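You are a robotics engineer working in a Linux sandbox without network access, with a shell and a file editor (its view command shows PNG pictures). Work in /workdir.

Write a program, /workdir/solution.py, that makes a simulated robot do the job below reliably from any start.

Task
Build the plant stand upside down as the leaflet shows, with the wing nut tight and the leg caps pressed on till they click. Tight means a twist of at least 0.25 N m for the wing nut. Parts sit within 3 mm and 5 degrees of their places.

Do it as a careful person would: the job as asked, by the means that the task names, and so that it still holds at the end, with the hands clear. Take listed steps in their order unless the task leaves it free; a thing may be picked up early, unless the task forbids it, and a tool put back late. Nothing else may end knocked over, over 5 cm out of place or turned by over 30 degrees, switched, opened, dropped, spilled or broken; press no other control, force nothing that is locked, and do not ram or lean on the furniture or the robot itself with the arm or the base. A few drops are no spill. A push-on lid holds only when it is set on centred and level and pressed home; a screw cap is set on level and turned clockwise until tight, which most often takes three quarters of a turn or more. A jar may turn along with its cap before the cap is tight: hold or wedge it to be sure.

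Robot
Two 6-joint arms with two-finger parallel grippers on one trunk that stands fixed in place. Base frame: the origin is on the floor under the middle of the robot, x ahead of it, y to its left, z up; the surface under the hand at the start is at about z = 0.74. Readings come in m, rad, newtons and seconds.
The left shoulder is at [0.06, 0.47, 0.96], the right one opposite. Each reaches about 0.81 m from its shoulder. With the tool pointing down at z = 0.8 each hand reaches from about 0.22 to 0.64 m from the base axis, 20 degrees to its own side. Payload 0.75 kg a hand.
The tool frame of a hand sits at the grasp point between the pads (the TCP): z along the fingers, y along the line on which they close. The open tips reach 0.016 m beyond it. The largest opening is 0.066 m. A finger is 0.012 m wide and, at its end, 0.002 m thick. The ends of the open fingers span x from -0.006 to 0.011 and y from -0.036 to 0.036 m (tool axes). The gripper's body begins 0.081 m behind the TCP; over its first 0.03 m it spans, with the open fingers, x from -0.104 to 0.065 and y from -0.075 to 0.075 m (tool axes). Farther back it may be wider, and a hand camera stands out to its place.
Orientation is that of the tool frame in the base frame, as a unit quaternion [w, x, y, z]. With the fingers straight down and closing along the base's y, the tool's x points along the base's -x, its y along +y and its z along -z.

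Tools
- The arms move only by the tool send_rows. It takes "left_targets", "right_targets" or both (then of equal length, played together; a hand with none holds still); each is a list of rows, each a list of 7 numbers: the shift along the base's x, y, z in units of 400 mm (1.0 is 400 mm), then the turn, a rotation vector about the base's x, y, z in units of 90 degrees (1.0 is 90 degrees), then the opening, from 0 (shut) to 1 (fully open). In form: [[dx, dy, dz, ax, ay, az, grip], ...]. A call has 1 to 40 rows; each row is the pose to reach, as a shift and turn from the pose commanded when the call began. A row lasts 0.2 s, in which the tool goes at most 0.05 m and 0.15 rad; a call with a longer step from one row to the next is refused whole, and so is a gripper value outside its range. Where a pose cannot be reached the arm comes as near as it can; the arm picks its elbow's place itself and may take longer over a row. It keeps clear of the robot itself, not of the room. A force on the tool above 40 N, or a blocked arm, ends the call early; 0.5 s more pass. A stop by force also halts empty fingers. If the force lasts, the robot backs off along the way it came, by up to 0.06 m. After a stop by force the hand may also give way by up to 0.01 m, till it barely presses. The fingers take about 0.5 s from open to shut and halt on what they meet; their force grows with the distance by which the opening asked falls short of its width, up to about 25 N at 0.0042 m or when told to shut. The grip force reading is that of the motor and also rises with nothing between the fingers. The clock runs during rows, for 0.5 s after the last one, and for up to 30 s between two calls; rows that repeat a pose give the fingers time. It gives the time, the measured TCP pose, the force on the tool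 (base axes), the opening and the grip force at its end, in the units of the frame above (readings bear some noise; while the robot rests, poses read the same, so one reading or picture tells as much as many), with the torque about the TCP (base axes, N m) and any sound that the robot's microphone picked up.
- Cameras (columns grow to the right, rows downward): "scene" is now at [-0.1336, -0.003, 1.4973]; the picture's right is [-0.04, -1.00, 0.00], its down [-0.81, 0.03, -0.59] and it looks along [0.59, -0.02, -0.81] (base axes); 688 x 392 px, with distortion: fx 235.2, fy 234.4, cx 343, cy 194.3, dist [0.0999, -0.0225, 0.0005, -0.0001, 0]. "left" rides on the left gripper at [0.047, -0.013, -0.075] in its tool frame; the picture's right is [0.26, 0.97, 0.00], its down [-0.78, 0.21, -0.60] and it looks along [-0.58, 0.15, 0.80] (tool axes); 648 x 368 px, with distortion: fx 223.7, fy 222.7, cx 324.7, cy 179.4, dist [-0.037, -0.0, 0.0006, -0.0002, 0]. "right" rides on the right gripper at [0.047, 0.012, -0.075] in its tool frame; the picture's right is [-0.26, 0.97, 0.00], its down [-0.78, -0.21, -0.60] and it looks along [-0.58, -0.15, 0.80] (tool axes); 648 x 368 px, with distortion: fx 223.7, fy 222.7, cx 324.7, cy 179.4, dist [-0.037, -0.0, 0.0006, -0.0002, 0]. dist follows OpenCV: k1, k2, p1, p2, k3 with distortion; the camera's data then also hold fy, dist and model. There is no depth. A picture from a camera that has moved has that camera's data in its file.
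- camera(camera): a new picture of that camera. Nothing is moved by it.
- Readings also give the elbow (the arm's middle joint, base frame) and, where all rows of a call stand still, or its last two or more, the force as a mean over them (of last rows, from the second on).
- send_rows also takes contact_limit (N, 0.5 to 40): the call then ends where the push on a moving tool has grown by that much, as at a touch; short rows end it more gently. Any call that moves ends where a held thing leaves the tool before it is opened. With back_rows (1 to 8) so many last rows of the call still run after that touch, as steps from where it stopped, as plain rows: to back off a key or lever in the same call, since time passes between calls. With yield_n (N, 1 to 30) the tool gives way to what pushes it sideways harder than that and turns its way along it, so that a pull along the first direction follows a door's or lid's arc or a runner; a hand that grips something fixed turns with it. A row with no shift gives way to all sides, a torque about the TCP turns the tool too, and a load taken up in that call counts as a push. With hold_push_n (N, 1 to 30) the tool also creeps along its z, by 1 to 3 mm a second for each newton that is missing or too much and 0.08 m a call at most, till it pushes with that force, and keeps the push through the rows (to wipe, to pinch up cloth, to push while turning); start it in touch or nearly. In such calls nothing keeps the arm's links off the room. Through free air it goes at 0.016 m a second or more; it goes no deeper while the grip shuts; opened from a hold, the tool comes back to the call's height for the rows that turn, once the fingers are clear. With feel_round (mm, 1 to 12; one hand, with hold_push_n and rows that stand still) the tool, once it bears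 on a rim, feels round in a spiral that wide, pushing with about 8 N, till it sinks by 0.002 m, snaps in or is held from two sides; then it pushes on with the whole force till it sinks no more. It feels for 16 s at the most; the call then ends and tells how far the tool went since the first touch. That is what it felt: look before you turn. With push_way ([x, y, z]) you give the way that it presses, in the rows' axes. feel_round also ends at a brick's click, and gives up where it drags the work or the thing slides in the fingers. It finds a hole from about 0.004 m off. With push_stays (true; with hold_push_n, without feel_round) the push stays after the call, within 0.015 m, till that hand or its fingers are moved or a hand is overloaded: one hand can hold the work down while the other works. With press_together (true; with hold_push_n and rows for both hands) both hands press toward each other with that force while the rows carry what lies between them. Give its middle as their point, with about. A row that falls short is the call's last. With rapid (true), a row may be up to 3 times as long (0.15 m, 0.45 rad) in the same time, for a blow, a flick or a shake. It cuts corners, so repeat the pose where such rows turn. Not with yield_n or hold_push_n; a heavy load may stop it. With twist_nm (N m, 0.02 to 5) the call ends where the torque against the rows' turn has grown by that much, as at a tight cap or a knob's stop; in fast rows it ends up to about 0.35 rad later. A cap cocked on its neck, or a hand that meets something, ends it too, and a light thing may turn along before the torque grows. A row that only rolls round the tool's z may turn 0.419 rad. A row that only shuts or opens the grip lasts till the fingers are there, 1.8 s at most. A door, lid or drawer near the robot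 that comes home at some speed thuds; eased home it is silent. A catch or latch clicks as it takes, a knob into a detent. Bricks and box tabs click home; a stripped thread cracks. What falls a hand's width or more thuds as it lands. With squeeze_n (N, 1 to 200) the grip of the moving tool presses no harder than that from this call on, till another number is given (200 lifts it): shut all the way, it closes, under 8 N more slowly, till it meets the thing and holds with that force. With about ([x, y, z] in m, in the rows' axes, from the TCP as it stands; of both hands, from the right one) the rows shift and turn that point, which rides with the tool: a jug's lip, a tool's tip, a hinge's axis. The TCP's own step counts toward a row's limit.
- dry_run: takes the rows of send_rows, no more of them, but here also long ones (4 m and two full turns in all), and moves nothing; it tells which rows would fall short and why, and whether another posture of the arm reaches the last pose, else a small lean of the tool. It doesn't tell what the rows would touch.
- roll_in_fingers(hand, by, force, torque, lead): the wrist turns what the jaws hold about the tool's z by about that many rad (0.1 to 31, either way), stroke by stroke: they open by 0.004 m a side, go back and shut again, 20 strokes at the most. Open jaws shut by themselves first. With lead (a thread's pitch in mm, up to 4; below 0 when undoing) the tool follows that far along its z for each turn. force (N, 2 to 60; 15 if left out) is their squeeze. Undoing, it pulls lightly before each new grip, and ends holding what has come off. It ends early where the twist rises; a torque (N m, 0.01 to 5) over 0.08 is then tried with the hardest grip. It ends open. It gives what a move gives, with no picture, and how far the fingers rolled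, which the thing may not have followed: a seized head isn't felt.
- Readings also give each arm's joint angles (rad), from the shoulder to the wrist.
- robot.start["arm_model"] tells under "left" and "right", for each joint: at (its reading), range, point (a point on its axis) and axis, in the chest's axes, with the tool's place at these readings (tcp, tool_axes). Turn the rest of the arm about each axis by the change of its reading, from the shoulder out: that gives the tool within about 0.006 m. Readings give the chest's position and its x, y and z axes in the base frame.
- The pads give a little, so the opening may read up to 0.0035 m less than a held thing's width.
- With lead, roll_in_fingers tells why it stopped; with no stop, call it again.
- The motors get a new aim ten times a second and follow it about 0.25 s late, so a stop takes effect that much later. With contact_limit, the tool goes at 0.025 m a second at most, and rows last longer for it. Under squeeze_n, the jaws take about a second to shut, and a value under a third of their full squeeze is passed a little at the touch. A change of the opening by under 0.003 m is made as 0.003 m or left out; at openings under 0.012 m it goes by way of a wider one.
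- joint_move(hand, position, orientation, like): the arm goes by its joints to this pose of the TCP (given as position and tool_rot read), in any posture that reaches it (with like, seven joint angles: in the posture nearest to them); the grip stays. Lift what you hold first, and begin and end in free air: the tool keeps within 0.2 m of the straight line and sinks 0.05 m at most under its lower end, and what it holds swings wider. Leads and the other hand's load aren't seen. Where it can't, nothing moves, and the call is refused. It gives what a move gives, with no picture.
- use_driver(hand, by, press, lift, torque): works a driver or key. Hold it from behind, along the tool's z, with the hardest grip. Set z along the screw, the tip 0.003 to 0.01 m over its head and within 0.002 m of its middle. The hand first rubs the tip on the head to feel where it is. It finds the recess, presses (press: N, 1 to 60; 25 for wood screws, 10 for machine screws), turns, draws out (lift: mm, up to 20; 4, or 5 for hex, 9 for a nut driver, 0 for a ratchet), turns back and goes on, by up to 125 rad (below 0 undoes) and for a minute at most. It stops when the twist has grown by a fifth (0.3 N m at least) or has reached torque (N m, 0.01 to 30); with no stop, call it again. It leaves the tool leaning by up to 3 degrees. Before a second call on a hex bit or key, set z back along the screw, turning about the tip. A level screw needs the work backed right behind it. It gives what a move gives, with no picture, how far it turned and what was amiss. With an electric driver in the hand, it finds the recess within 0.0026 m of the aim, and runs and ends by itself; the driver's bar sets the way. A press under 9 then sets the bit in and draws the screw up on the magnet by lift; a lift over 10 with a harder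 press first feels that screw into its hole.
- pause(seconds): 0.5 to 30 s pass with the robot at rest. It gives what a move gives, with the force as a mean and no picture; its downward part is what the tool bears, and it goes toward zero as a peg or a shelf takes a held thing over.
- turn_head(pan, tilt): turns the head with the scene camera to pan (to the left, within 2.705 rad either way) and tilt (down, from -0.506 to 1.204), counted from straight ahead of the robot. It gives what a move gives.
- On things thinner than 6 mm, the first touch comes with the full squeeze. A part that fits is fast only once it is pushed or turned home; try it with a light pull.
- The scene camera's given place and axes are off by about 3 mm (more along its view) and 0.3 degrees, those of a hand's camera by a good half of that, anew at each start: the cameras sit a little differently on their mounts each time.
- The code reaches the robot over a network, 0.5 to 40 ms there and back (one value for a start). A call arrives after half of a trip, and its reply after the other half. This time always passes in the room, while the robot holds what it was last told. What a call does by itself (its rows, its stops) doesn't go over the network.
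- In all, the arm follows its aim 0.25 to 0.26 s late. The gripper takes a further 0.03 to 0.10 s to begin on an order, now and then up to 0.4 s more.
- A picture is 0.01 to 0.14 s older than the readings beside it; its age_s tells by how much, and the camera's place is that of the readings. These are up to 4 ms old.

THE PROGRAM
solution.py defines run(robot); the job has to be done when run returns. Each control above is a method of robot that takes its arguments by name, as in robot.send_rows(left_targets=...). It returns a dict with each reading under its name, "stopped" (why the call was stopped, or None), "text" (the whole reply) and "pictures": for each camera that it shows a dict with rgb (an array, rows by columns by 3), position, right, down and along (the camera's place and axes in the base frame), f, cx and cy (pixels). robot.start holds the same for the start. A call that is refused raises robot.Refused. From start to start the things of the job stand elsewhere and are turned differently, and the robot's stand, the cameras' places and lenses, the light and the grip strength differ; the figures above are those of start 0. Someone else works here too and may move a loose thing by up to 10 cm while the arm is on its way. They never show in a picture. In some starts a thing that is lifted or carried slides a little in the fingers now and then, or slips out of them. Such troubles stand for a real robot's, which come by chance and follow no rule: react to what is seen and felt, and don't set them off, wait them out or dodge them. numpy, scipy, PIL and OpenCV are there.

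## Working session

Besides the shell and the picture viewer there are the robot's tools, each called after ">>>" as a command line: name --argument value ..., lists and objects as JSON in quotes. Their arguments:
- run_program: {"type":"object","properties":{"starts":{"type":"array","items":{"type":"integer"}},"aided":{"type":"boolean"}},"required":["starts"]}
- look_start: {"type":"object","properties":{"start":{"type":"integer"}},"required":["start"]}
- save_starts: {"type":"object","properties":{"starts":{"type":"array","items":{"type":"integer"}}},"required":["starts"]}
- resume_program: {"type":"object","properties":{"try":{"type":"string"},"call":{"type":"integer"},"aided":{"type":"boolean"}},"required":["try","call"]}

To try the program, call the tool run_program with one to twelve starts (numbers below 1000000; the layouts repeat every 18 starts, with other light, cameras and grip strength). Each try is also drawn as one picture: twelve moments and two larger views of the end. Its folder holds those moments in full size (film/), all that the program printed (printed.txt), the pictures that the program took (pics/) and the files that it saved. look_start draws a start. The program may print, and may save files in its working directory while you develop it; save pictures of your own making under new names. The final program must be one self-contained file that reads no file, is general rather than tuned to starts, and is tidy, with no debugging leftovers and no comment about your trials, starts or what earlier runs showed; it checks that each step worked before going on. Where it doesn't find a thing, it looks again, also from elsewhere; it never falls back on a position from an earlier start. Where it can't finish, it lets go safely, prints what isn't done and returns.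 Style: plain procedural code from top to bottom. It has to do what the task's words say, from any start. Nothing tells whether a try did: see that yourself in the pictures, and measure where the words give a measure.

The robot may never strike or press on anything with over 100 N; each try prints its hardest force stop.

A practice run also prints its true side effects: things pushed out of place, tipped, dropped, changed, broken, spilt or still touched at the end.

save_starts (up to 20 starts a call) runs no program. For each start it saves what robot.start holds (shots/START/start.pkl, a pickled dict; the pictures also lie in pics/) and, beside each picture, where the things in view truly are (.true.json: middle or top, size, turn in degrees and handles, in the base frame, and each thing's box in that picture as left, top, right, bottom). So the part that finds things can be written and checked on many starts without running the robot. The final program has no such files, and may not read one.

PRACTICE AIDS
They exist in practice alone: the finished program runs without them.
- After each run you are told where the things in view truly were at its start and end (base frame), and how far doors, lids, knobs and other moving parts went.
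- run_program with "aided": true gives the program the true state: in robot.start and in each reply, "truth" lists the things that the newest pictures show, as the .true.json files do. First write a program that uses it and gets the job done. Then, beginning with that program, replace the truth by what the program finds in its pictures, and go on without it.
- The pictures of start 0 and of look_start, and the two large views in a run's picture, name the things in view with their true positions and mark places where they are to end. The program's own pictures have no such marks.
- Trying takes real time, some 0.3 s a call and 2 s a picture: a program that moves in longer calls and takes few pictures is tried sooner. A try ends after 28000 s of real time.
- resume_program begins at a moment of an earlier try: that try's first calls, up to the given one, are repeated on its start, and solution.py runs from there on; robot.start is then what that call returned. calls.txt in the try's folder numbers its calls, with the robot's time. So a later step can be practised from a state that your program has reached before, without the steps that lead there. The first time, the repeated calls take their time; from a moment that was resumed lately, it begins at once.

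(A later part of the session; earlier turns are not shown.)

```bash
cd /workdir; cat src/p7_survey.py src/p6_look.py
```

```text
# ---------------------------------------------------------------- finding things anywhere on the table
# Pictures are laid out on a ground grid. Patches of the right colour are tried with the models.

CELL = 0.004
GROUND = np.stack(np.meshgrid(np.arange(0.12, 1.0, CELL), np.arange(-0.72, 0.72, CELL), [TABLE], indexing="ij"), -1)[:, :, 0]
GREEN, GREY, WARM = range(3)
TINTS = np.array([(0, 0), (0.22, 0.2), (0.38, -0.25)])
PATCHES = dict(top=(WARM, 0.16, 0.02), leg=(WARM, 0.06, 0.003), disc=(GREY, 0.06, 0.003), cap=(GREY, 0.02, 0.01), nut=(GREY, 0.02, 0.008))


def ground_pixels(view, height):
    """The pixel of each grid cell at this height, and whether the picture shows it."""
    points = apply(inverse(view["pose"]), GROUND.reshape(-1, 3) + UP * height)
    shown = in_sight(view, points, [([box_solid(TRUNK[0][0])], inverse(view["pose"]))])
    shown &= np.hypot(points[:, 0], points[:, 1]) < 1.8 * points[:, 2]
    pixels = np.where(shown[:, None], np.rint(project(view, points)), 0).astype(int).reshape(GROUND.shape[:2] + (2,))
    return (pixels[..., 1], pixels[..., 0]), shown.reshape(GROUND.shape[:2])


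def colours(view):
    """Each pixel as green, grey or warm, judged against the table's own tint."""
    if "colours" not in view:
        light = np.log(cv2.GaussianBlur(view["image"], (0, 0), 0.7) + 6)
        tint = light[..., [0, 2]] - light[..., 1:2]
        pixels, shown = ground_pixels(view, 0)
        table = tint[pixels][shown & (GROUND[..., 0] < 0.8) & (tint[pixels].max(2) < -0.06)]
        tint -= np.median(table, 0) if len(table) > 100 else (-0.2, -0.22)
        view["colours"] = np.linalg.norm(tint[:, :, None] - TINTS, axis=3).argmin(2)
    return view["colours"]


def silhouettes(view, things):
    """The pixels that these things cover."""
    back = inverse(view["pose"])
    corners = [apply(back @ thing["pose"], box_corners(np.add(box, (-0.003, 0.003) * 3)))
               for thing in things if thing["pose"] is not None for box in thing["model"]["boxes"]]
    return cv2.dilate(outline_mask(view, [box for box in corners if box[:, 2].min() > 0.02]), np.ones((3, 3), np.uint8)) > 0


def find_table(job, view):
    """The outline of the green table top, as far as it is seen."""
    pixels, shown = ground_pixels(view, 0)
    green = cv2.morphologyEx((shown & (colours(view)[pixels] == GREEN)).astype(np.uint8), cv2.MORPH_OPEN, np.ones((9, 9), np.uint8))
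    _, labels, stats, _ = cv2.connectedComponentsWithStats(green)
    cells = GROUND[labels == 1 + stats[1:, cv2.CC_STAT_AREA].argmax()][:, :2]
    job["table"] = prism(cv2.convexHull(cells.astype(np.float32))[:, 0], 0, 1)[:-2]


def inside_table(job, points):
    """How far points lie within the table's outline."""
    return (job["table"][:, 3] - points[..., :2] @ job["table"][:, :2].T).min(-1)


def find_fixtures(job, view):
    """The white leaflet and what else stands at the back, as stepped boxes that lean back like the leaflet."""
    pixels, shown = ground_pixels(view, 0)
    colour, light, within = colours(view)[pixels], view["image"][pixels].mean(2), shown & (inside_table(job, GROUND) > 0.02)
    white = (colour == GREY) & (light > 1.5 * np.median(light[within & (colour == GREEN)])) & within
    white = cv2.morphologyEx(white.astype(np.uint8), cv2.MORPH_CLOSE, np.ones((11, 11), np.uint8))
    other = cv2.morphologyEx(white | (within & (colour != GREEN) & (GROUND[..., 0] > 0.74)), cv2.MORPH_OPEN, np.ones((13, 7), np.uint8))
    for outline in cv2.findContours(other, cv2.RETR_EXTERNAL, cv2.CHAIN_APPROX_SIMPLE)[0]:
        cv2.fillConvexPoly(other, cv2.convexHull(outline), 1)
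    job["fixtures"] = []
    for column in range(0, GROUND.shape[1] - 10, 10):
        cells = GROUND[:, column:column + 10][other[:, column:column + 10] > 0]
        if len(cells):
            front, left, right = cells[:, 0].min(), cells[:, 1].min() - 0.01, cells[:, 1].max() + 0.01
            job["fixtures"].append(([(front + 0.018 * k, 1.1, left, right, TABLE, TABLE + 0.068 * (k + 1)) for k in range(4)], np.eye(4)))


def support_height(job, point):
    top = job["top"]["pose"]
    on_top = top is not None and np.abs(place_of(inverse(top), point)[:2]).max() < TOP_HALF
    return TABLE + TOP_THICK * on_top


def patches(job, view, kind):
    """The middles of the patches that have this kind's colour and size and belong to nothing known.
    To a grey thing, the top and the plates of the legs on it are just ground."""
    colour, size, height = PATCHES[kind]
    ground = 0.004 if colour == GREY else -1
    known = [dict(job["top"], model=dict(boxes=[box for box in job["top"]["model"]["boxes"] if box[5] > ground]))] + job["things"][1:]
    pixels, shown = ground_pixels(view, height)
    within = np.maximum(inside_table(job, GROUND), inside_table(job, GROUND + (0.1, 0, 0))) > 0.01
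    cover = ((colours(view) == colour) & ~silhouettes(view, known))[pixels] & shown
    cells = int(size / CELL) | 1
    score = cv2.GaussianBlur(cv2.blur(cover.astype(np.float32), (cells, cells)), (0, 0), cells / 5)
    if size > 0.04:
        score -= 0.7 * cv2.blur(cover.astype(np.float32), (3 * cells, 3 * cells))
    else:
        score -= 1.4 * cv2.blur((cover | ~shown).astype(np.float32), (17, 17))
    score *= within & (GROUND[..., 0] < 0.76)
    found = []
    while len(found) < 8 and score.max() > 0.2:
        point = GROUND.reshape(-1, 3)[score.argmax()] + UP * height
        score[np.linalg.norm(GROUND - point, axis=2) < max(size, 0.026)] = 0
        eye = view["pose"][:3, 3]
        raised = point + (eye - point) * TOP_THICK / (eye - point)[2]
        if clearance(job["fixtures"] + [TRUNK], point[None, None])[0] > 0:
            found.append(raised if support_height(job, raised) > TABLE else point)
    return found


def lowest_of(thing, pose):
    return apply(pose, thing["model"]["edges"][:, :3])[:, 2].min()


def fit_patch(job, view, thing, point):
    """The best fit to a patch. A thing that has fallen can lie in several ways, and lean on something too."""
    model, kind = thing["model"], thing["kind"]
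    floor = TABLE + TOP_THICK if kind == "top" else support_height(job, point)
    fits = []
    for rest in RESTS[kind] if thing["dropped"] else RESTS[kind][:1]:
        pose = shifted(rest, np.r_[(point - place_of(rest, model["middle"]))[:2], floor])
        for slack in (1, 5) if thing["dropped"] else (1,):
            fit = search_near(job, view, thing, pose, 0.03 if kind in ("top", "leg") else 0.014, np.pi if tilt_of(rest) > 0.01 else model["period"] / 2, slack)
            fits.append((merit(fit) * (1 if slack == 1 else 0.85 * (lowest_of(thing, fit["pose"]) > floor - 0.003)), fit))
    return max(fits, key=lambda entry: entry[0])[1]


def at_height(thing, pose, height, eye):
    """A pose slid along the line of sight from the eye till it has this height."""
    ray = place_of(pose, thing["model"]["middle"]) - eye
    return shifted(pose, ray * (height - pose[2, 3]) / ray[2])


def at_rest(job, thing, pose, eye=None):
    """A fitted pose, set exactly on its support if it nearly is."""
    floor = TABLE + TOP_THICK if thing["kind"] == "top" else support_height(job, place_of(pose, thing["model"]["middle"]))
    if thing["kind"] == "top" or (tilt_of(pose) < 0.05 and pose[2, 3] < floor + 0.007):
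        return levelled(pose if eye is None else at_height(thing, pose, floor, eye), floor)
    gap = lowest_of(thing, pose) - floor
    if gap > 0.004:
        return pose
    return shifted(pose, -UP * gap) if eye is None else at_height(thing, pose, pose[2, 3] - gap, eye)


def stands_out(job, view, thing, pose):
    """Whether a small thing lies on the table, with its green all round, or on the stand."""
    inner = outline_mask(view, [apply(inverse(view["pose"]) @ pose, box_corners(box)) for box in thing["model"]["boxes"]])
    ring = cv2.dilate(inner, np.ones((13, 13), np.uint8)) > cv2.dilate(inner, np.ones((5, 5), np.uint8))
    lowest, colour = lowest_of(thing, pose), colours(view)[ring & ~view["blind"]]
    if support_height(job, place_of(pose, thing["model"]["middle"])) > TABLE:
        return lowest < TABLE + TOP_THICK + 0.025 and (colour != GREY).sum() > 0.45 * ring.sum()
    return lowest < TABLE + 0.01 and (colour != GREY).sum() > 0.7 * ring.sum() and (colour == GREEN).sum() > 0.4 * ring.sum()


def find_things(job, view, kinds, farthest=np.inf):
    """Look in one picture for the things of these kinds whose places are not known."""
    for kind in kinds:
        missing = [thing for thing in job["things"] if thing["kind"] == kind and thing["pose"] is None]
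        for point in patches(job, view, kind) if missing else ():
            if not missing or np.linalg.norm(point - view["pose"][:3, 3]) > farthest:
                continue
            thing = min(missing, key=lambda thing: np.linalg.norm(thing["last place"] - point))
            fit = fit_patch(job, view, thing, point)
            pose = at_rest(job, thing, fit["pose"], view["pose"][:3, 3])
            note("   patch", kind, point.round(3), fit["count"], round(fit["share"], 2), stands_out(job, view, thing, pose)) if VERBOSE else 0  #D
            if not convincing(fit) or clearance(obstacles(job, missing), place_of(pose, thing["model"]["middle"])[None, None])[0] < 0:
                continue
            if kind not in ("cap", "nut") or stands_out(job, view, thing, pose):
                note("  found", kind, pose[:3, 3].round(3), round(np.degrees(yaw_of(pose))), "tilt", round(tilt_of(pose), 2), fit["count"], round(fit["share"], 2))  #D
                thing["pose"], missing = pose, [other for other in missing if other is not thing]


def well_seen(job, view, places):
    """Which places the picture shows from near by and with a margin all round."""
    points = apply(inverse(view["pose"]), (places[:, None] + round_edge(0, 0, 0.01, 0.022, 4)[:, :3]).reshape(-1, 3))
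    seen = in_sight(view, points, neighbours(job, view, None)) & (np.linalg.norm(points, axis=1) < 0.42)
    return seen.reshape(-1, 4).all(1)


def look_toward(job, arm, target, distance, places, worth):
    """Take a picture toward the target, from where it shows most of the places that are worth seeing."""
    poses = np.concatenate([viewpoints(job, arm, target, distance + more, TABLE + 0.06) for more in (0, 0.06)])
    if len(poses) == 0:
        return None
    rays = target - place_of(poses, arm["mount"][:3, 3])
    slant = np.hypot(rays[:, 0], rays[:, 1]) / -rays[:, 2]
    effort = np.abs(backward(arm["hand"], poses) - true_joints(arm)) @ (0.3, 0.3, 0.3, 0.1, 0.1, 0.05)
    poses = poses[np.argsort(effort + slant + job["chance"].random(len(poses)))[:20]]
    lens = dict(arm["lens"], blind=finger_mask(arm["lens"], arm["mount"], arm["opening"]))
    travel(job, arm, max(poses, key=lambda pose: worth @ well_seen(job, dict(lens, pose=pose @ arm["mount"]), places)))
    return hand_view(job, arm)


def nearer_arm(job, place):
    return job["left" if place[1] > 0 else "right"]


def find_missing(job, kinds):
    """Find the things of these kinds: round where they were last, then farther and farther off."""
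    def missing():
        return [thing for thing in job["things"] if thing["kind"] in kinds and thing["pose"] is None]

    places = GROUND[::6, ::6].reshape(-1, 3)
    places = places[(np.maximum(inside_table(job, places), inside_table(job, places + (0.04, 0, 0))) > 0) & (places[:, 0] < 0.74)]
    places = places[clearance(job["fixtures"] + [TRUNK], places[:, None]) > 0.01]
    places[:, 2], unseen = [support_height(job, place) for place in places], np.ones(len(places))
    for look in range(16):
        if look == 2 and any(thing["kind"] in ("top", "leg", "disc") for thing in missing()):
            find_things(job, scene_view(job), ("top", "leg", "disc"))
        if not missing():
            return
        spread = 0.08 if missing()[0]["seen before"] else 0.6
        worth = unseen / (1 + (np.linalg.norm(places - missing()[0]["last place"], axis=1) / spread) ** 2) ** 2
        distances = np.linalg.norm(places[:, None] - places, axis=2)
        target = places[((distances < spread / 5 + 0.02) @ worth * np.sqrt(unseen)).argmax()]
        view = look_toward(job, nearer_arm(job, target), target, 0.2 if missing()[0]["seen before"] else 0.28, places, worth)
        unseen[np.linalg.norm(places - target, axis=1) < 0.05] *= 0.5
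        if view:
            find_things(job, view, list(PATCHES), 0.45)
            unseen[well_seen(job, view, places)] *= 0.15
    if missing():
        raise Setback("the %s is not to be seen" % missing()[0]["kind"])


def lose(thing):
    """Forget a thing's pose. Till a big thing is found again, the arms keep off all that is round its last place."""
    place = np.r_[place_of(thing["pose"], thing["model"]["middle"])[:2], TABLE]
    half, height = np.max(thing["model"]["boxes"], 0)[[1, 5]] + (0.05, thing["pose"][2, 3] - TABLE)
    zone = [([centred_box(half, half, -0.1, min(height, 0.15))], upright(*place))] if thing["kind"] in ("top", "leg") else []
    thing.update({"last place": place, "seen before": True, "pose": None, "zone": zone})


def fit_again(job, view, thing, model=None):
    """The best fit near a thing's known pose. A cap's bevel makes it seem larger, smaller or more tilted than it is."""
    pose, eye, middle = thing["pose"], view["pose"][:3, 3], thing["model"]["middle"]
    fit = fit_resting(job, view, thing, pose, model=model)
    if thing["kind"] == "cap":
        fit = max([fit] + [fit_resting(job, view, thing, at_height(thing, pose, pose[2, 3] - less, eye), 2) for less in (0.003, 0.007)], key=merit)
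    if fit["share"] < 0.8:
        fit = max([fit] + [fit_resting(job, view, thing, shifted(fit["pose"], shift), model=model)
                           for shift in 0.003 * np.vstack([np.eye(3), -np.eye(3)])], key=merit)
    if fit["share"] < 0.75:
        fit = max(fit, search_near(job, view, thing, pose, 0.02, 0.3), key=merit)
    if thing["kind"] == "cap":
        axes = fit["pose"][:3, :3] if thing["dropped"] else about(2, yaw_of(fit["pose"] @ inverse(pose))) @ pose[:3, :3]
        seen = frame(axes, place_of(fit["pose"], middle) - axes @ middle)
        fit["pose"] = at_height(thing, seen, np.clip(seen[2, 3], pose[2, 3] - 0.001, pose[2, 3] + 0.003), eye)
    return fit


def see_again(job, view, thing, model=None):
    """The pose of a known thing as this picture shows it. If it has moved, the plan is void."""
    fit = fit_again(job, view, thing, model)
    note("  see", thing["kind"], fit["count"], round(fit["share"], 2), mm(difference(thing["pose"], fit["pose"]))) if not convincing(fit) or VERBOSE else 0  #D
    if fit["share"] > 0.75 and fit["count"] < 25:
        raise Setback("too little of the %s is in sight" % thing["kind"])
    if not convincing(fit) and not (thing["kind"] == "cap" and fit["share"] > 0.5 and bare_share(job, view, thing, fit["pose"]) < 0.1):
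        lose(thing)
        find_things(job, view, [thing["kind"]])
        raise Setback("the %s is not where it was" % thing["kind"])
    thing["pose"] = at_rest(job, thing, fit["pose"])
    return fit["pose"]


def bare_share(job, view, thing, pose):
    """How much of the place where a thing should be shows the bare table."""
    radius, height = dict(top=(0.1, 0), leg=(0.024, 0.003), disc=(0.028, 0.003), cap=(0.005, CAP_HEIGHT), nut=(0.002, 0.008))[thing["kind"]]
    points = apply(inverse(view["pose"]) @ pose, round_edge(*thing["model"]["middle"][:2], height, radius, 16)[:, :3])
    pixels = project(view, points[in_sight(view, points, neighbours(job, view, thing))]).astype(int)
    return (colours(view)[pixels[:, 1], pixels[:, 0]] == GREEN).sum() / max(12, len(pixels))


def watch(job, view, farthest=0.3):
    """Notice if someone has moved a loose thing. Small things are judged from near by only."""
    for thing in job["things"]:
        if thing["pose"] is None or any(job[hand]["load"] is thing for hand in HANDS) or tilt_of(thing["pose"]) > 0.1:
            continue
        distance = np.linalg.norm(thing["pose"][:3, 3] - view["pose"][:3, 3])
        if (distance < farthest or thing["kind"] not in ("cap", "nut")) and bare_share(job, view, thing, thing["pose"]) > 0.35:
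            fit = fit_again(job, view, thing)
            note("  watch", thing["kind"], round(bare_share(job, view, thing, thing["pose"]), 2), round(distance, 2), fit["count"], round(fit["share"], 2), mm(difference(thing["pose"], fit["pose"])[:3]), "call", job["calls"])  #D
            if fit["share"] < 0.55 and bare_share(job, view, thing, fit["pose"]) > 0.3:
                lose(thing)
                find_things(job, view, [thing["kind"]])
                raise Setback("the %s has been moved" % thing["kind"])


# ---------------------------------------------------------------- looking at known things

def hand_view(job, arm):
    picture = job["robot"].camera(camera=arm["hand"])["pictures"][arm["hand"]]
    view = make_view(picture, tool_pose(arm) @ arm["mount"])
    view["blind"] = finger_mask(view, arm["mount"], arm["opening"])
    record(job, arm, picture)  #D
    return view


def scene_view(job, clear=True):
    for hand in HANDS if clear else ():
        park(job, job[hand])
    picture = job["robot"].camera(camera="scene")["pictures"]["scene"]
    record(job, None, picture)  #D
    return make_view(picture)


def calibrate_mount(arm, picture):
    """Find where the camera sits on the gripper from the outlines of the fingers."""
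    arm["lens"] = make_view(picture)
    fit = refine(arm["lens"], finger_model(arm["opening"]), inverse(CAMERA_MOUNT[arm["hand"]]),
                 trust(0.0015, 0.0015, 0.002, 0.003, 0.003, 0.003), spreads=(8, 6, 4, 2.5, 1.5, 1))
    note("mount", round(fit["share"], 2))  #D
    if fit["share"] > 0.7:
        arm["mount"] = inverse(fit["pose"])
    return fit["share"] > 0.7


def neighbours(job, view, thing):
    """The other things, in the camera frame, as far as they can hide this one."""
    back, others = inverse(view["pose"]), []
    for other in job["things"]:
        holders = [job[hand] for hand in HANDS if job[hand]["load"] is other]
        pose = tool_pose(holders[0]) @ holders[0]["hold"] if holders else other["pose"]
        if other is not thing and pose is not None:
            others.append((other["model"]["solids"][other["kind"] == "top":], back @ pose))
    return others


def resting_prior(pose, slack):
    """A thing at rest may be shifted and turned, but its height and tilt are nearly known."""
    axes = np.kron(np.eye(2), pose[:3, :3])
    return axes.T @ trust(0.02, 0.02, 0.003 * slack, 0.012 * slack, 0.012 * slack, 0.2) @ axes


def fit_resting(job, view, thing, pose, slack=1.0, model=None):
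    """Fit a thing that rests near this pose; the result is in the base frame."""
    fit = refine(view, model or thing["model"], inverse(view["pose"]) @ pose, resting_prior(pose, slack), neighbours(job, view, thing))
    return dict(fit, pose=view["pose"] @ fit["pose"])


def convincing(fit):
    return fit["share"] > (0.58 if fit["count"] > 180 else 0.66) and fit["count"] >= 25


def merit(fit):
    return fit["share"] ** 2 * fit["count"]


def search_near(job, view, thing, pose, span, turn, slack=1.0):
    """The best fit within this distance and turn of a pose."""
    yaws = np.linspace(-turn, turn, 1 + 2 * int(np.ceil(turn / (0.04 if thing["kind"] == "top" else 0.1))))
    return max((fit_resting(job, view, thing, trial, slack) for trial in sweep(view, thing["model"], pose, span, yaws)[:3]), key=merit)


def viewpoints(job, arm, target, distance, lowest):
    """Tool poses within reach from which the camera sees the target past the fingers."""
    yaw, heading, lean = np.meshgrid(np.arange(16) * np.pi / 8, (-0.6, 0, 0.6), (0, 0.25, 0.5, 0.75, 1.0))
    outward = np.arctan2(*(target - SHOULDER[arm["hand"]])[1::-1]) + heading.ravel()
    axes = pointing_down(outward, lean.ravel()) @ about(2, yaw.ravel())
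    poses = frame(axes, target - axes @ (arm["mount"][:3, 3] + distance * np.array([-0.26, 0, 0.966])))
    poses = poses[reachable(arm, poses, 0.08) & (poses[:, 2, 3] > lowest)]
    return poses[room(obstacles(job), poses, gripper_points(FULL_OPENING)) > 0.03] if len(poses) else poses


def solve_offsets(arm, sightings, top_pose):
    """The joint offsets and the top's place that best explain the sightings, and the worst misfit."""
    def misfits(values):
        top = nudged(top_pose, np.r_[values[6:8], 0, 0, 0, values[8]])
        errors = []
        for joints, seen in sightings:
            read, true = forward(arm["hand"], joints + values[:6]), top @ inverse(seen) @ inverse(arm["mount"])
            errors += [(true[:3, 3] - read[:3, 3]) / 0.0015, difference(read, true)[3:] / 0.005]
        return np.concatenate(errors + [values / (0.01, 0.02, 0.02, 0.02, 0.03, 0.07, 0.006, 0.006, 0.012)])

    values = np.zeros(9)
    for _ in range(4):
        errors = misfits(values)
        slopes = np.array([misfits(values + step) - errors for step in 1e-5 * np.eye(9)]).T / 1e-5
        values = values - np.linalg.lstsq(slopes, errors, rcond=None)[0]
    return values[:6], nudged(top_pose, np.r_[values[6:8], 0, 0, 0, values[8]]), np.abs(misfits(values)).max()


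def calibrate_arm(job, arm):
    """Look at the top from several postures and work out by how much the joints read wrong."""
    top, sightings = job["top"], []
    arm["offsets"], first_pose = np.zeros(6), top["pose"]
    poses = np.concatenate([viewpoints(job, arm, top["pose"][:3, 3], distance, 0.9) for distance in (0.26, 0.32, 0.38)])
    joints = backward(arm["hand"], poses)
    scaled = joints * (2, 2, 1, 1, 1, 0.5)
    chosen = [(np.abs(joints[:, [3, 5]]).sum(1) - joints[:, 4] + job["chance"].random(len(poses))).argmin()]
    while len(chosen) < 5:
        chosen.append(np.linalg.norm(scaled[:, None] - scaled[chosen], axis=2).min(1).argmax())
    for k in chosen[:1] + sorted(chosen[1:], key=lambda k: joints[k, 5]):
        if not reachable(arm, poses[k]):
            continue
        travel(job, arm, poses[k])
        view = hand_view(job, arm)
        fit = search_near(job, view, top, top["pose"], 0.045, 0.16, slack=6)
        note("  calib", fit["count"], round(fit["share"], 2), end=" ")  #D
        if convincing(fit):
            sightings.append((arm["joints"], inverse(view["pose"]) @ fit["pose"]))
            arm["offsets"], top["pose"], misfit = solve_offsets(arm, sightings, first_pose)
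            note(round(misfit, 1), mm(arm["offsets"]))  #D
    if len(sightings) < 3 or misfit > 6:
        arm["offsets"], top["pose"] = np.zeros(6), None
        raise Setback("the top is not where it was")
    arm["calibrated"] = True
```

```bash
cd /workdir; cat src/p8_handle.py
```

```text
# ---------------------------------------------------------------- choosing grasps
# A grasp is a tool pose in the frame of a thing. Costs are infinite for what cannot be done.

def grasp_set(yaws, pitches, height, depth, across=0.003):
    """The pads meet on the thing's axis at this height, and the tips reach that much farther."""
    yaw, pitch = (grid.ravel() for grid in np.meshgrid(yaws, pitches))
    axes = pointing_down(yaw, pitch)
    return frame(axes, np.outer(height + 0.0015 * np.abs(np.sin(pitch)), UP) - axes @ (across, 0, TIP[2] - depth))


QUARTERS, ALL_ROUND, PITCHES = np.arange(4) * np.pi / 2, np.arange(16) * np.pi / 8, np.arange(-7, 8) * 0.15
GRASPS = dict(top=grasp_set(ALL_ROUND, PITCHES, 0.017, 0.007), leg=grasp_set(QUARTERS, PITCHES, 0.105, 0.008),
              disc=grasp_set(ALL_ROUND, PITCHES, 0.0105, 0.004), cap=grasp_set(QUARTERS, PITCHES, 0.0125, 0.004),
              nut=grasp_set((0, np.pi), PITCHES, 0.0072, 0.0035))
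DRAGGING_GRASPS = np.concatenate([grasp_set(QUARTERS, PITCHES, 0.055, 0.007),
                                  shifted(grasp_set(QUARTERS[::2], PITCHES, 0.0115, 0.004), (0.072, 0, 0)),
                                  shifted(grasp_set(QUARTERS[1::2], PITCHES, 0.0115, 0.004), (0, 0.072, 0))])
FISHING_GRASPS = grasp_set(ALL_ROUND, PITCHES, 0.0, 0.004)
SCREWING_GRASPS = grasp_set((0, np.pi), [0], 0.0068, 0.0035, 0.0005)
WIDTH = dict(top=0.0098, leg=0.016, disc=0.029, nut=0.0195, cap=0.023)
MASS = dict(top=0.0, leg=0.63, disc=0.06, nut=0.02, cap=0.01)
BALANCE = dict(leg=(0.02, 0.02, 0.03))
TIPPING_HEIGHT = dict(nut=0.0165, cap=CAP_HEIGHT / 2)
FINGER_ROOM, HOVER = 0.022, 0.045


def backed(poses, distance):
    return shifted(poses, -distance * poses[..., :3, 2])


def burden_of(kind, grasps):
    return MASS[kind], place_of(inverse(grasps), BALANCE.get(kind, (0, 0, 0)))


def too_heavy(arm, kind, poses, grasps):
    """For tool poses with their grasps, whether the shoulder could not raise the thing there."""
    mass, centres = burden_of(kind, grasps)
    if mass < 0.3:
        return np.zeros(poses.shape[:-2], bool)
    return overloaded(arm["hand"], backward(arm["hand"], poses), (mass * 1.05, centres[..., None, :]))


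def hand_costs(arm, blocks, poses, width):
    """What it costs to have the open hand at these poses, and to come and go along the fingers."""
    costs = np.full(len(poses), np.inf)
    able = reachable(arm, poses, 0.03) & reachable(arm, backed(poses, HOVER), 0.01)
    if able.any():
        poses, points = poses[able], gripper_points(min(FULL_OPENING, width + FINGER_ROOM))
        gap = np.min([clearance(blocks, apply(backed(poses, back), points)) for back in (0, HOVER / 2, HOVER)], 0)
        floor = apply(poses, points)[..., 2].min(1) - TABLE
        joints = backward(arm["hand"], poses) - arm["offsets"]
        cramp = np.maximum(0, 0.15 - np.minimum(joints - JOINT_LOW, JOINT_HIGH - joints)).sum(1)
        lean = np.arccos(np.clip(-poses[:, 2, 2], -1, 1))
        cost = 60 * np.maximum(0, 0.015 - gap) + 3 * cramp + 0.7 * lean + 0.05 * np.abs(joints[:, 5])
        for bump in arm["bumps"]:
            cost += 3 * (np.linalg.norm(poses[:, :3] - bump[:3], axis=1) @ (0.08, 0.08, 0.08, 1) < 0.07)
        costs[able] = np.where((gap > 0.002) & (floor > 0.0012), cost, np.inf)
    return costs


def pick_costs(job, arm, thing, grasps, blocks=None, lifting=True):
    poses = thing["pose"] @ grasps
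    costs = hand_costs(arm, blocks or obstacles(job), poses, grip_width(thing["kind"], grasps))
    return np.where(lifting & too_heavy(arm, thing["kind"], poses, grasps), np.inf, costs)


def grip_width(kind, grasps):
    """The nut is the wider when its wings come between the pads."""
    return 0.048 if kind == "nut" and np.any(np.abs(grasps[..., 0, 1]) > 0.3) else WIDTH[kind]


# ---------------------------------------------------------------- picking up and setting down

def held_pose(arm):
    return tool_pose(arm) @ arm["hold"]


def holding(arm):
    return abs(arm["opening"] - arm["width"] + 0.0014) < (0.008 if arm["width"] > 0.04 else 0.004)


def pinched(arm, hold):
    """The pose nearest to a hold in which the thing is midway between the pads and its flat sides lie flush with them."""
    axes = hold[:3, :3]
    if arm["load"]["kind"] in ("leg", "cap"):
        face = axes[:, np.abs(axes[1]).argmax()]
        axes = rotation(np.cross(face, (0, np.sign(face[1]), 0)) / np.sinc(np.arccos(min(1, abs(face[1]))) / np.pi)) @ axes
    return frame(axes, place_of(hold, arm["pinch"]) * (1, 0, 1) - axes @ arm["pinch"])


def check_hold(job, arm, view):
    """See how the thing sits between the pads now: it may have slid or swung, and the nut may have spun."""
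    kind, model, camera, hold = arm["load"]["kind"], arm["load"]["model"], inverse(arm["mount"]), pinched(arm, arm["hold"])
    effect = np.kron(np.eye(2), hold[:3, :3])
    effect[:3, 3:] = hold[:3, :3] @ np.cross(np.eye(3), arm["pinch"]).T
    swing, spin = 0.05 if kind == "leg" else 0.006, 0.1 if kind == "nut" else 0.015
    strict, lax = (effect.T @ trust(0.003, 0.0005 * give, 0.003, 0.005 * give, swing, spin) @ effect for give in (0.05, 1))

    def best_of(trials, spreads, handicap):
        fit = max((refine(view, model, camera @ trial, strict, spreads=spreads) for trial in trials), key=merit)
        fit = refine(view, model, fit["pose"], lax, spreads=NARROW)
        return dict(fit, rank=merit(fit) * handicap)

    def better(*fits):
        return max(fits, key=lambda fit: fit["rank"])

    fit, pivot = better(best_of([hold], NARROW, 1), best_of([hold], WIDE, 0.9)), frame(np.eye(3), TIP - (0, 0, 0.005))
    if kind == "nut" and fit["share"] < 0.88:
        spun = [shifted(hold, (x, 0, 0)) @ upright(0, 0, 0, turn) for x in (-0.002, 0, 0.002) for turn in np.linspace(-0.75, 0.75, 13)]
        fit = better(fit, best_of(spun, WIDE, 0.92))
    if fit["share"] < 0.7:
        slides = [frame(about(1, turn), (0, 0, slide)) for slide in (0, 0.005, 0.01) for turn in np.linspace(-0.3, 0.3, 13)]
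        fit = better(fit, best_of([pivot @ slide @ inverse(pivot) @ hold for slide in slides], WIDE, 0.76))
    note("  hold", kind, fit["count"], round(fit["share"], 2), mm(difference(camera @ arm["hold"], fit["pose"]))) if VERBOSE or fit["share"] < 0.7 or np.abs(difference(camera @ arm["hold"], fit["pose"]) * (1, 1, 1, 0.1, 0.1, 0.02)).max() > 0.003 else 0  #D
    if not holding(arm):
        raise Setback("the %s has slipped" % kind)
    good = fit["share"] > (0.45 if np.linalg.norm(difference(camera @ hold, fit["pose"])[:3]) < 0.003 else 0.62)
    if good:
        arm["hold"] = arm["mount"] @ fit["pose"]
    return good


def take_hold(job, arm, thing, grasp):
    """Go to a thing, look, and shut the fingers on it."""
    arm["width"] = grip_width(thing["kind"], grasp)
    travel(job, arm, backed(thing["pose"] @ grasp, HOVER))
    set_opening(job, arm, arm["width"] + FINGER_ROOM)
    for _ in range(3):
        view = hand_view(job, arm)
        seen = see_again(job, view, thing)
        watch(job, view)
        if tilt_of(thing["pose"]) < 1e-6:
            seen = levelled(seen, seen[2, 3])
        if thing["kind"] == "disc":
            seen = seen @ upright(0, 0, 0, yaw_of(inverse(seen) @ tool_pose(arm) @ inverse(grasp)))
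        change = difference(tool_pose(arm), backed(seen @ grasp, HOVER))
        if np.linalg.norm(change * (1, 1, 1, 0.05, 0.05, 0.05)) < 0.008:
            break
        if np.isinf(hand_costs(arm, obstacles(job), (thing["pose"] @ grasp)[None], arm["width"])[0]):
            raise Setback("the %s needs another grasp" % thing["kind"])
        glide(job, arm, backed(seen @ grasp, HOVER))
    glide(job, arm, backed(seen @ grasp, 0.003))
    settle(job, arm, seen @ grasp)
    set_opening(job, arm, 0)
    hold = inverse(tool_pose(arm)) @ seen
    note(" took", arm["hand"], thing["kind"], thing["pose"][:3, 3].round(3), "lean", round(np.arccos(-tool_pose(arm)[2, 2]), 2), "op", arm["opening"], mm(difference(hold @ grasp, np.eye(4))[:3]), "call", job["calls"])  #D
    if thing["dropped"] and arm["opening"] > 0.003:
        arm["width"] = arm["opening"] + 0.001
    if not holding(arm):
        open_and_leave(job, arm)
        lose(thing)
        raise Setback("the fingers missed the %s" % thing["kind"])
    arm.update(load=thing, grasp=grasp, pinch=place_of(grasp, TIP) if thing["kind"] == "leg" else thing["model"]["middle"])
    arm["hold"] = pinched(arm, hold)


def raise_load(job, arm, height):
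    """Lift straight up; where the shoulder is too weak, by the elbow."""
    arm["burden"] = burden_of(arm["load"]["kind"], inverse(arm["hold"]))
    goal = shifted(tool_pose(arm), UP * height)
    if overloaded(arm["hand"], true_joints(arm), arm["burden"]):
        for _ in range(3):
            steer(job, arm, goal, TIP, 0.0001, 0.002)
    else:
        glide(job, arm, goal)


def pick(job, arm, thing, grasp):
    take_hold(job, arm, thing, grasp)
    raise_load(job, arm, 0.015)
    check_hold(job, arm, hand_view(job, arm))


def open_and_leave(job, arm):
    set_opening(job, arm, arm["width"] + FINGER_ROOM)
    glide(job, arm, backed(tool_pose(arm), HOVER))


def let_go(job, arm):
    thing = arm["load"]
    thing["pose"] = at_rest(job, thing, held_pose(arm))
    arm.update(load=None, burden=NO_BURDEN)
    follow(job, arm, [true_joints(arm)], free=False)
    open_and_leave(job, arm)


def set_down(job, arm, spot):
    travel(job, arm, shifted(spot, UP * 0.014) @ inverse(arm["hold"]))
    view = hand_view(job, arm)
    check_hold(job, arm, view)
    watch(job, view)
    goal = shifted(spot, -UP * 0.002) @ inverse(arm["hold"])
    goal = shifted(goal, UP * max(0, support_height(job, spot[:3, 3]) - apply(goal, gripper_points(arm["opening"]))[:, 2].min()))
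    glide(job, arm, goal, 0.008, free=False)
    steer(job, arm, goal, TIP, free=False)
    let_go(job, arm)


def slide(job, arm, spot):
    """Drag what the fingers hold over the table to a spot, making up for the lag of the soft joints."""
    arm["burden"] = burden_of(arm["load"]["kind"], inverse(arm["hold"]))
    start, lag, done = tool_pose(arm), np.zeros(6), 0.0
    way = difference(start, levelled(spot, held_pose(arm)[2, 3]) @ inverse(arm["hold"]))
    stride = 0.02 / max(0.02, np.linalg.norm(way * (1, 1, 1, 0.1, 0.1, 0.1)))
    for _ in range(int(12 + 2 / stride)):
        behind = apart(tool_pose(arm), nudged(start, way * done))
        if done == 1 and behind < 0.005:
            break
        done = min(1, done + stride * (behind < 0.014))
        joints = backward(arm["hand"], nudged(start, way * done))
        follow(job, arm, [joints + lag], 0.012, free=False)
        lag += joints - true_joints(arm)
    note("  slid", round(done, 2), mm(behind), "steps", _, "lag", mm(lag), arm["force"])  #D


# ---------------------------------------------------------------- moving things to better places

def free_spots(job, thing, rest, keep_free, on_top):
    """Poses on the table, or on the bare top, at which a thing lying this way has room all round."""
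    places, blocks = GROUND[::7, ::7].reshape(-1, 3), obstacles(job, [thing]) + keep_free
    size = np.linalg.norm((thing["model"]["points"] - thing["model"]["middle"])[:, :2], axis=1).max()
    places = places[(inside_table(job, places) > size + 0.02) & (places[:, 0] < 0.62)]
    ring = np.vstack([round_edge(0, 0, 0.01, min(radius, 0.05), 16)[:, :3] for radius in (size, size / 2, 0)])
    places = places[clearance(blocks, places[:, None] + ring) > (0.012 if size > 0.04 else 0.028)]
    if on_top:
        raised = apply(job["top"]["pose"], round_edge(0, 0, 0, 0.06, 12)[:, :3])
        places = np.vstack([places, raised[clearance(obstacles(job, [thing, job["top"]]), raised[:, None] + ring) > 0.035]])
    tipped = shifted(rest, -place_of(rest, thing["model"]["middle"]) * (1, 1, 0))
    spots = (frame(about(2, ALL_ROUND + yaw_of(thing["pose"])), places[:, None]) @ tipped).reshape(-1, 4, 4)
    return spots[clearance(blocks, apply(spots, thing["model"]["points"])) > 0.014] if thing["kind"] == "leg" else spots


def sliding_room(job, arm, thing, grasp, spot):
    """The clearance on the straight way over the table."""
    start = thing["pose"] @ grasp
    poses = np.array([nudged(start, difference(start, spot @ grasp) * share) for share in np.linspace(0, 1, 16)])
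    if not reachable(arm, poses).all():
        return -1.0
    points = np.vstack([gripper_points(WIDTH[thing["kind"]]), apply(inverse(grasp), thing["model"]["points"])])
    gaps = clearance(obstacles(job, [thing]), apply(poses, points))
    return (gaps - min(gaps[0] - 0.002, 0.008)).min()


def choose_spot(job, arm, thing, grasps, costs, rest, taker, wanted, keep_free=(), sliding=False):
    """A grasp, and a spot from which the taker can then lift the thing with a wanted grasp."""
    kind, hand, middle = thing["kind"], arm["hand"], thing["model"]["middle"]
    order = np.argsort(costs)[:min(16, np.isfinite(costs).sum())]
    spots = free_spots(job, thing, rest, list(keep_free), taker is not arm and not job["built"] and kind != "leg")
    if len(order) == 0 or len(spots) == 0:
        return None
    grasps, costs, blocks = grasps[order], costs[order], obstacles(job, [thing])
    later = spots[:, None] @ wanted
    able = reachable(taker, later, 0.1)
    able[able] = ~too_heavy(taker, kind, shifted(later[able], UP * 0.02), wanted[np.nonzero(able)[1]])
    spots = spots[able.any(1) | (len(wanted) == 0)]
    before, after = backward(hand, thing["pose"] @ grasps), backward(hand, spots[:, None] @ grasps)
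    places = place_of(spots, middle)
    stretch = np.linalg.norm((places - SHOULDER[taker["hand"]])[:, :2], axis=1)
    total = costs + np.abs(after - before) @ (0, 0, 0, 0.1, 0.1, 0.6 if sliding else 0.1)
    total += (5 * np.linalg.norm(places - place_of(thing["pose"], middle), axis=1) + 6 * np.maximum(0, np.abs(stretch - 0.38) - 0.07))[:, None]
    total[~reachable(arm, spots[:, None] @ grasps, 0.05)] = np.inf
    if sliding:
        start = place_of(thing["pose"], middle)
        gaps = clearance(blocks, np.linspace(start, places, 12, axis=1) * (1, 1, 0) + UP * (TABLE + 0.005))
        total[gaps < gaps.max(initial=0) - 0.004] = np.inf
    else:
        total[too_heavy(arm, kind, thing["pose"] @ grasps, grasps) & (after[..., 1] < before[:, 1] + 0.03)] = np.inf
    best = np.argsort(total, axis=None)[:min(1500, np.isfinite(total).sum())]
    spot, grasp = np.unravel_index(best, total.shape)
    total = total.ravel()[best] + hand_costs(arm, blocks, spots[spot] @ grasps[grasp], grip_width(kind, grasps))
    for k in np.argsort(total)[:min(400, np.isfinite(total).sum())]:
        if sliding and sliding_room(job, arm, thing, grasps[grasp[k]], spots[spot[k]]) < 0:
            continue
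        if len(wanted) == 0 or pick_costs(job, taker, dict(thing, pose=spots[spot[k]]), wanted, blocks).min() < 2:
            return grasps[grasp[k]], spots[spot[k]]
    return None


def relocate(job, arm, thing, taker, wanted, keep_free=(), rest=None, grasps=None):
    """Carry a thing to a better spot, or drag it if it is too heavy out there. False if neither can be done."""
    kind, rest = thing["kind"], RESTS[thing["kind"]][0] if rest is None else rest
    grasps = GRASPS[kind] if grasps is None else grasps
    plan = choose_spot(job, arm, thing, grasps, pick_costs(job, arm, thing, grasps, lifting=len(wanted) > 0), rest, taker, wanted, keep_free)
    if plan:
        note(" relocate", arm["hand"], kind, "to", plan[1][:3, 3].round(3))  #D
        pick(job, arm, thing, plan[0])
        set_down(job, arm, plan[1])
    elif kind == "leg" and thing["pose"][2, 3] < TABLE + 0.003:
        costs = pick_costs(job, arm, thing, DRAGGING_GRASPS, lifting=False)
        plan = choose_spot(job, arm, thing, DRAGGING_GRASPS, costs, rest, taker, wanted, keep_free, sliding=True)
        if plan:
            note(" drag", arm["hand"], kind, "to", plan[1][:3, 3].round(3))  #D
            take_hold(job, arm, thing, plan[0])
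            slide(job, arm, plan[1])
            check_hold(job, arm, hand_view(job, arm))
            let_go(job, arm)
    if plan:
        see_again(job, hand_view(job, arm), thing)
    return plan is not None


def loose(job, kind):
    return [thing for thing in job["things"] if thing["kind"] == kind and thing["pose"] is not None]


def reach_to(arm, thing):
    return np.linalg.norm((thing["pose"][:3, 3] - SHOULDER[arm["hand"]])[:2])


def surroundings(pose, half):
    return [centred_box(half, half, -0.1, 0.2)], pose


def by_stand(job, margin=0.01):
    return [surroundings(job["top"]["pose"], TOP_HALF + margin)] if job["top"]["pose"] is not None else []


def is_by_stand(job, thing, margin):
    return clearance(by_stand(job, margin), thing["pose"][None, None, :3, 3])[0] < 0


def owner(job, thing):
    """The arm that is to fit a part: the left one takes the disc, the nut and the two legs and caps nearest to it."""
    rank = sum(reach_to(job["left"], other) < reach_to(job["left"], thing) for other in loose(job, thing["kind"]))
    return job["left" if rank < 2 else "right"]


def put_aside(job, thing, keep_free):
    """Move a thing out of the way, with whichever arm can, and leave it in its owner's reach."""
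    taker, wanted = owner(job, thing), GRASPS[thing["kind"]][np.abs(GRASPS[thing["kind"]][:, 2, 2]) > 0.999]
    other = job[OTHER_HAND[taker["hand"]]]
    return (relocate(job, taker, thing, taker, wanted, keep_free)
            or relocate(job, other, thing, other if thing["kind"] == "cap" else taker, wanted, keep_free))


def arms_for(job, thing):
    return sorted((job[hand] for hand in HANDS), key=lambda arm: reach_to(arm, thing))


def fish_out(job, thing):
    """Take a small thing that lies awkwardly by its middle, any way round, and leave it in the open."""
    pose, thing["dropped"] = thing["pose"], True
    grasps = inverse(pose) @ shifted(FISHING_GRASPS, place_of(pose, thing["model"]["middle"]))
    rest, keep_free = shifted(pose, -UP * lowest_of(thing, pose)), by_stand(job, 0.1) + [surroundings(upright(*pose[:3, 3]), 0.01)]
    return any(relocate(job, arm, thing, arm, grasps[FISHING_GRASPS[:, 2, 2] < -0.999], keep_free, rest, grasps) for arm in arms_for(job, thing))


def clear_round(job, arm, thing):
    """Get at a thing that is hemmed in: fish it out, or move away what stands nearest to it on the side of the arm."""
    if thing["kind"] in ("cap", "nut") and fish_out(job, thing):
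        return
    others = [near for near in job["things"] if near is not thing and near is not job["top"] and near["pose"] is not None]
    way = thing["pose"][:3, 3] + 0.06 * about(2, np.arctan2(*(SHOULDER[arm["hand"]] - thing["pose"][:3, 3])[1::-1]))[:, 0]
    for near in sorted(others, key=lambda near: np.linalg.norm(near["pose"][:3, 3] - way))[:3]:
        if np.linalg.norm(near["pose"][:3, 3] - way) < 0.17 and put_aside(job, near, by_stand(job) + [surroundings(upright(*way), 0.13)]):
            return
    lose(thing)
    raise Setback("the %s cannot be reached" % thing["kind"])


# ---------------------------------------------------------------- setting up what has fallen over

def on_ground(thing):
    """A level frame under the middle of a small thing, with x along the axis about which it has tipped."""
    pose = thing["pose"]
    return upright(*place_of(pose, thing["model"]["middle"])[:2], max(TABLE, lowest_of(thing, pose)), np.arctan2(pose[1, 0], pose[0, 0]))


def laid(thing, ground, tilt):
    rest = lying(thing["kind"], 0, tilt)
    return ground @ shifted(rest, -place_of(rest, thing["model"]["middle"]) * (1, 1, 0))


def mouth_is_up(view, cap, pose):
    """Whether a cap that is seen at this pose shows a dark hole inside a lighter rim."""
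    lid = frame(on_ground(cap)[:3, :3], place_of(pose, cap["model"]["middle"]) + UP * CAP_HEIGHT / 2)

    def brightness(points):
        return sample(view["image"], project(view, apply(inverse(view["pose"]) @ lid, points))).mean(-1)

    rim = np.array([[(out, along, 0) for along in (-0.003, 0, 0.003)] for out in (0.008, 0.009, 0.01)])
    sides = sorted(brightness(rim @ turn).mean(1).max() for turn in about(2, QUARTERS))
    hole = np.median(brightness(round_edge(0, 0, 0, 0.003, 16)[:, :3]))
    note("  mouth", round(hole, 1), np.round(sides, 1))  #D
    return hole + 2 < 0.65 * (sides[1] + 2)


def feel_cap(job, arm, cap):
    """Find out which face a fallen cap lies on: it is shorter than it is wide. Which end is open, the next look will show."""
    widths = []
    for quarter in range(2):
        grasps = inverse(cap["pose"]) @ on_ground(cap) @ GRASPS["cap"][quarter::2][np.abs(GRASPS["cap"][quarter::2, 2, 2]) > 0.95]
        costs = pick_costs(job, arm, cap, grasps)
        if np.isinf(costs).all():
            return False
        take_hold(job, arm, cap, grasps[costs.argmin()])
        widths.append(arm["opening"])
        let_go(job, arm)
    view = hand_view(job, arm)
    seen = see_again(job, view, cap)
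    note("  felt", mm(widths))  #D
    if abs(widths[0] - widths[1]) < 0.0012:
        cap["pose"] = at_rest(job, cap, laid(cap, on_ground(cap), np.pi * mouth_is_up(view, cap, seen)))
    else:
        poses = [laid(cap, on_ground(cap) @ upright(0, 0, 0, yaw), np.pi / 2) for yaw in QUARTERS[np.argmin(widths)::2]]
        cap["pose"] = max(poses, key=lambda pose: pose[:3, 2] @ cap["pose"][:3, 2])
    cap["dropped"] = False
    return True


def tipping_grasps(thing):
    """Grasps that close along the axis about which a cap or the nut has tipped: the nut by the tips of its wings."""
    pose, ground = thing["pose"], on_ground(thing)
    yaw, pitch = (grid.ravel() for grid in np.meshgrid((-np.pi / 2, np.pi / 2), np.arange(-13, 20) * 0.05))
    axes = pointing_down(yaw_of(ground) + yaw, pitch)
    poses = frame(axes, place_of(pose, UP * TIPPING_HEIGHT[thing["kind"]]) - axes @ (TIP - UP * 0.004))
    lowest = apply(poses, gripper_points(0.03)[:4])[..., 2].min(1)
    return inverse(pose) @ shifted(poses, np.outer(np.maximum(0, ground[2, 3] + 0.0015 - lowest), UP))


def tip_over(job, arm, thing):
    """Pick a thing up with the hand leaning one way and set it down with the hand leaning the other;
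    if there is no room for that, take it to where there is."""
    kind, tilt = thing["kind"], np.arctan2(thing["pose"][2, 1], thing["pose"][2, 2]) % (2 * np.pi)
    grasps = tipping_grasps(thing)
    for turn in (1.45, 1.3):
        rest = lying(kind, 0, tilt - turn)
        able = grasps[apply(rest @ grasps, gripper_points(0.06))[..., 2].min(1) > 0.0015]
        plan = choose_spot(job, arm, thing, able, pick_costs(job, arm, thing, able), rest, arm, able[:0], by_stand(job, 0.06))
        if plan:
            note(" tip", arm["hand"], kind, round(tilt, 2), "to", plan[1][:3, 3].round(3))  #D
            pick(job, arm, thing, plan[0])
            set_down(job, arm, plan[1])
            thing.update(dropped=True, pose=laid(thing, on_ground(dict(thing, pose=plan[1])), np.pi / 2 * (tilt > 2.6)))
            see_again(job, hand_view(job, arm), thing)
            return True
    return relocate(job, arm, thing, arm, able, by_stand(job, 0.06), lying(kind, 0, tilt), grasps)


def take_stock(job, kinds):
    """Find the things of these kinds, and set up those that have fallen over."""
    for _ in range(12):
        find_missing(job, kinds)
        fallen = [thing for kind in kinds for thing in loose(job, kind) if tilt_of(thing["pose"]) > 1 or (kind == "cap" and thing["dropped"])]
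        if not fallen:
            return
        thing, arms = fallen[0], arms_for(job, fallen[0])
        remedy = feel_cap if thing["kind"] == "cap" and thing["dropped"] else tip_over
        if is_by_stand(job, thing, 0.02) or not any(remedy(job, arm, thing) for arm in arms):
            clear_round(job, arms[0], thing)
    raise Setback("the %s does not stand up" % thing["kind"])


# ---------------------------------------------------------------- fetching a part

def make_ready(job, arm, thing, wanted):
    """One move toward having a thing where this arm can lift it with a wanted grasp."""
    if relocate(job, arm, thing, arm, wanted, by_stand(job)):
        return
    if thing["pose"][2, 3] > TABLE + 0.003 and relocate(job, arm, thing, arm, wanted[:0], by_stand(job)):
        return
    if not relocate(job, job[OTHER_HAND[arm["hand"]]], thing, arm, GRASPS[thing["kind"]][::3]):
        clear_round(job, arm, thing)


def fetch(job, arm, kind, grasps, costs, place):
    """Pick up a loose part for a place, with one of these grasps, the costs of whose later use are given."""
    if np.isinf(costs).all():
        raise Setback("the place of the %s is out of reach" % kind)
    for _ in range(5):
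        take_stock(job, ["top", kind])
        things = sorted(loose(job, kind), key=lambda thing: reach_to(arm, thing))
        on_stand = [thing for thing in things if thing["pose"][2, 3] > TABLE + 0.003]
        things = on_stand or things
        totals = np.array([costs + pick_costs(job, arm, thing, grasps, lifting=apart(thing["pose"], place) > 0.015)
                           + 2 * reach_to(arm, thing) for thing in things])
        which, grasp = np.unravel_index(totals.argmin(), totals.shape)
        if np.isfinite(totals.min()) and costs[grasp] < costs.min() + 1.5:
            pick(job, arm, things[which], grasps[grasp])
            return grasp
        make_ready(job, arm, things[0], grasps[np.argsort(costs)[:min(8, (costs < costs.min() + 1).sum())]])
    raise Setback("the %s cannot be brought within reach" % kind)
```

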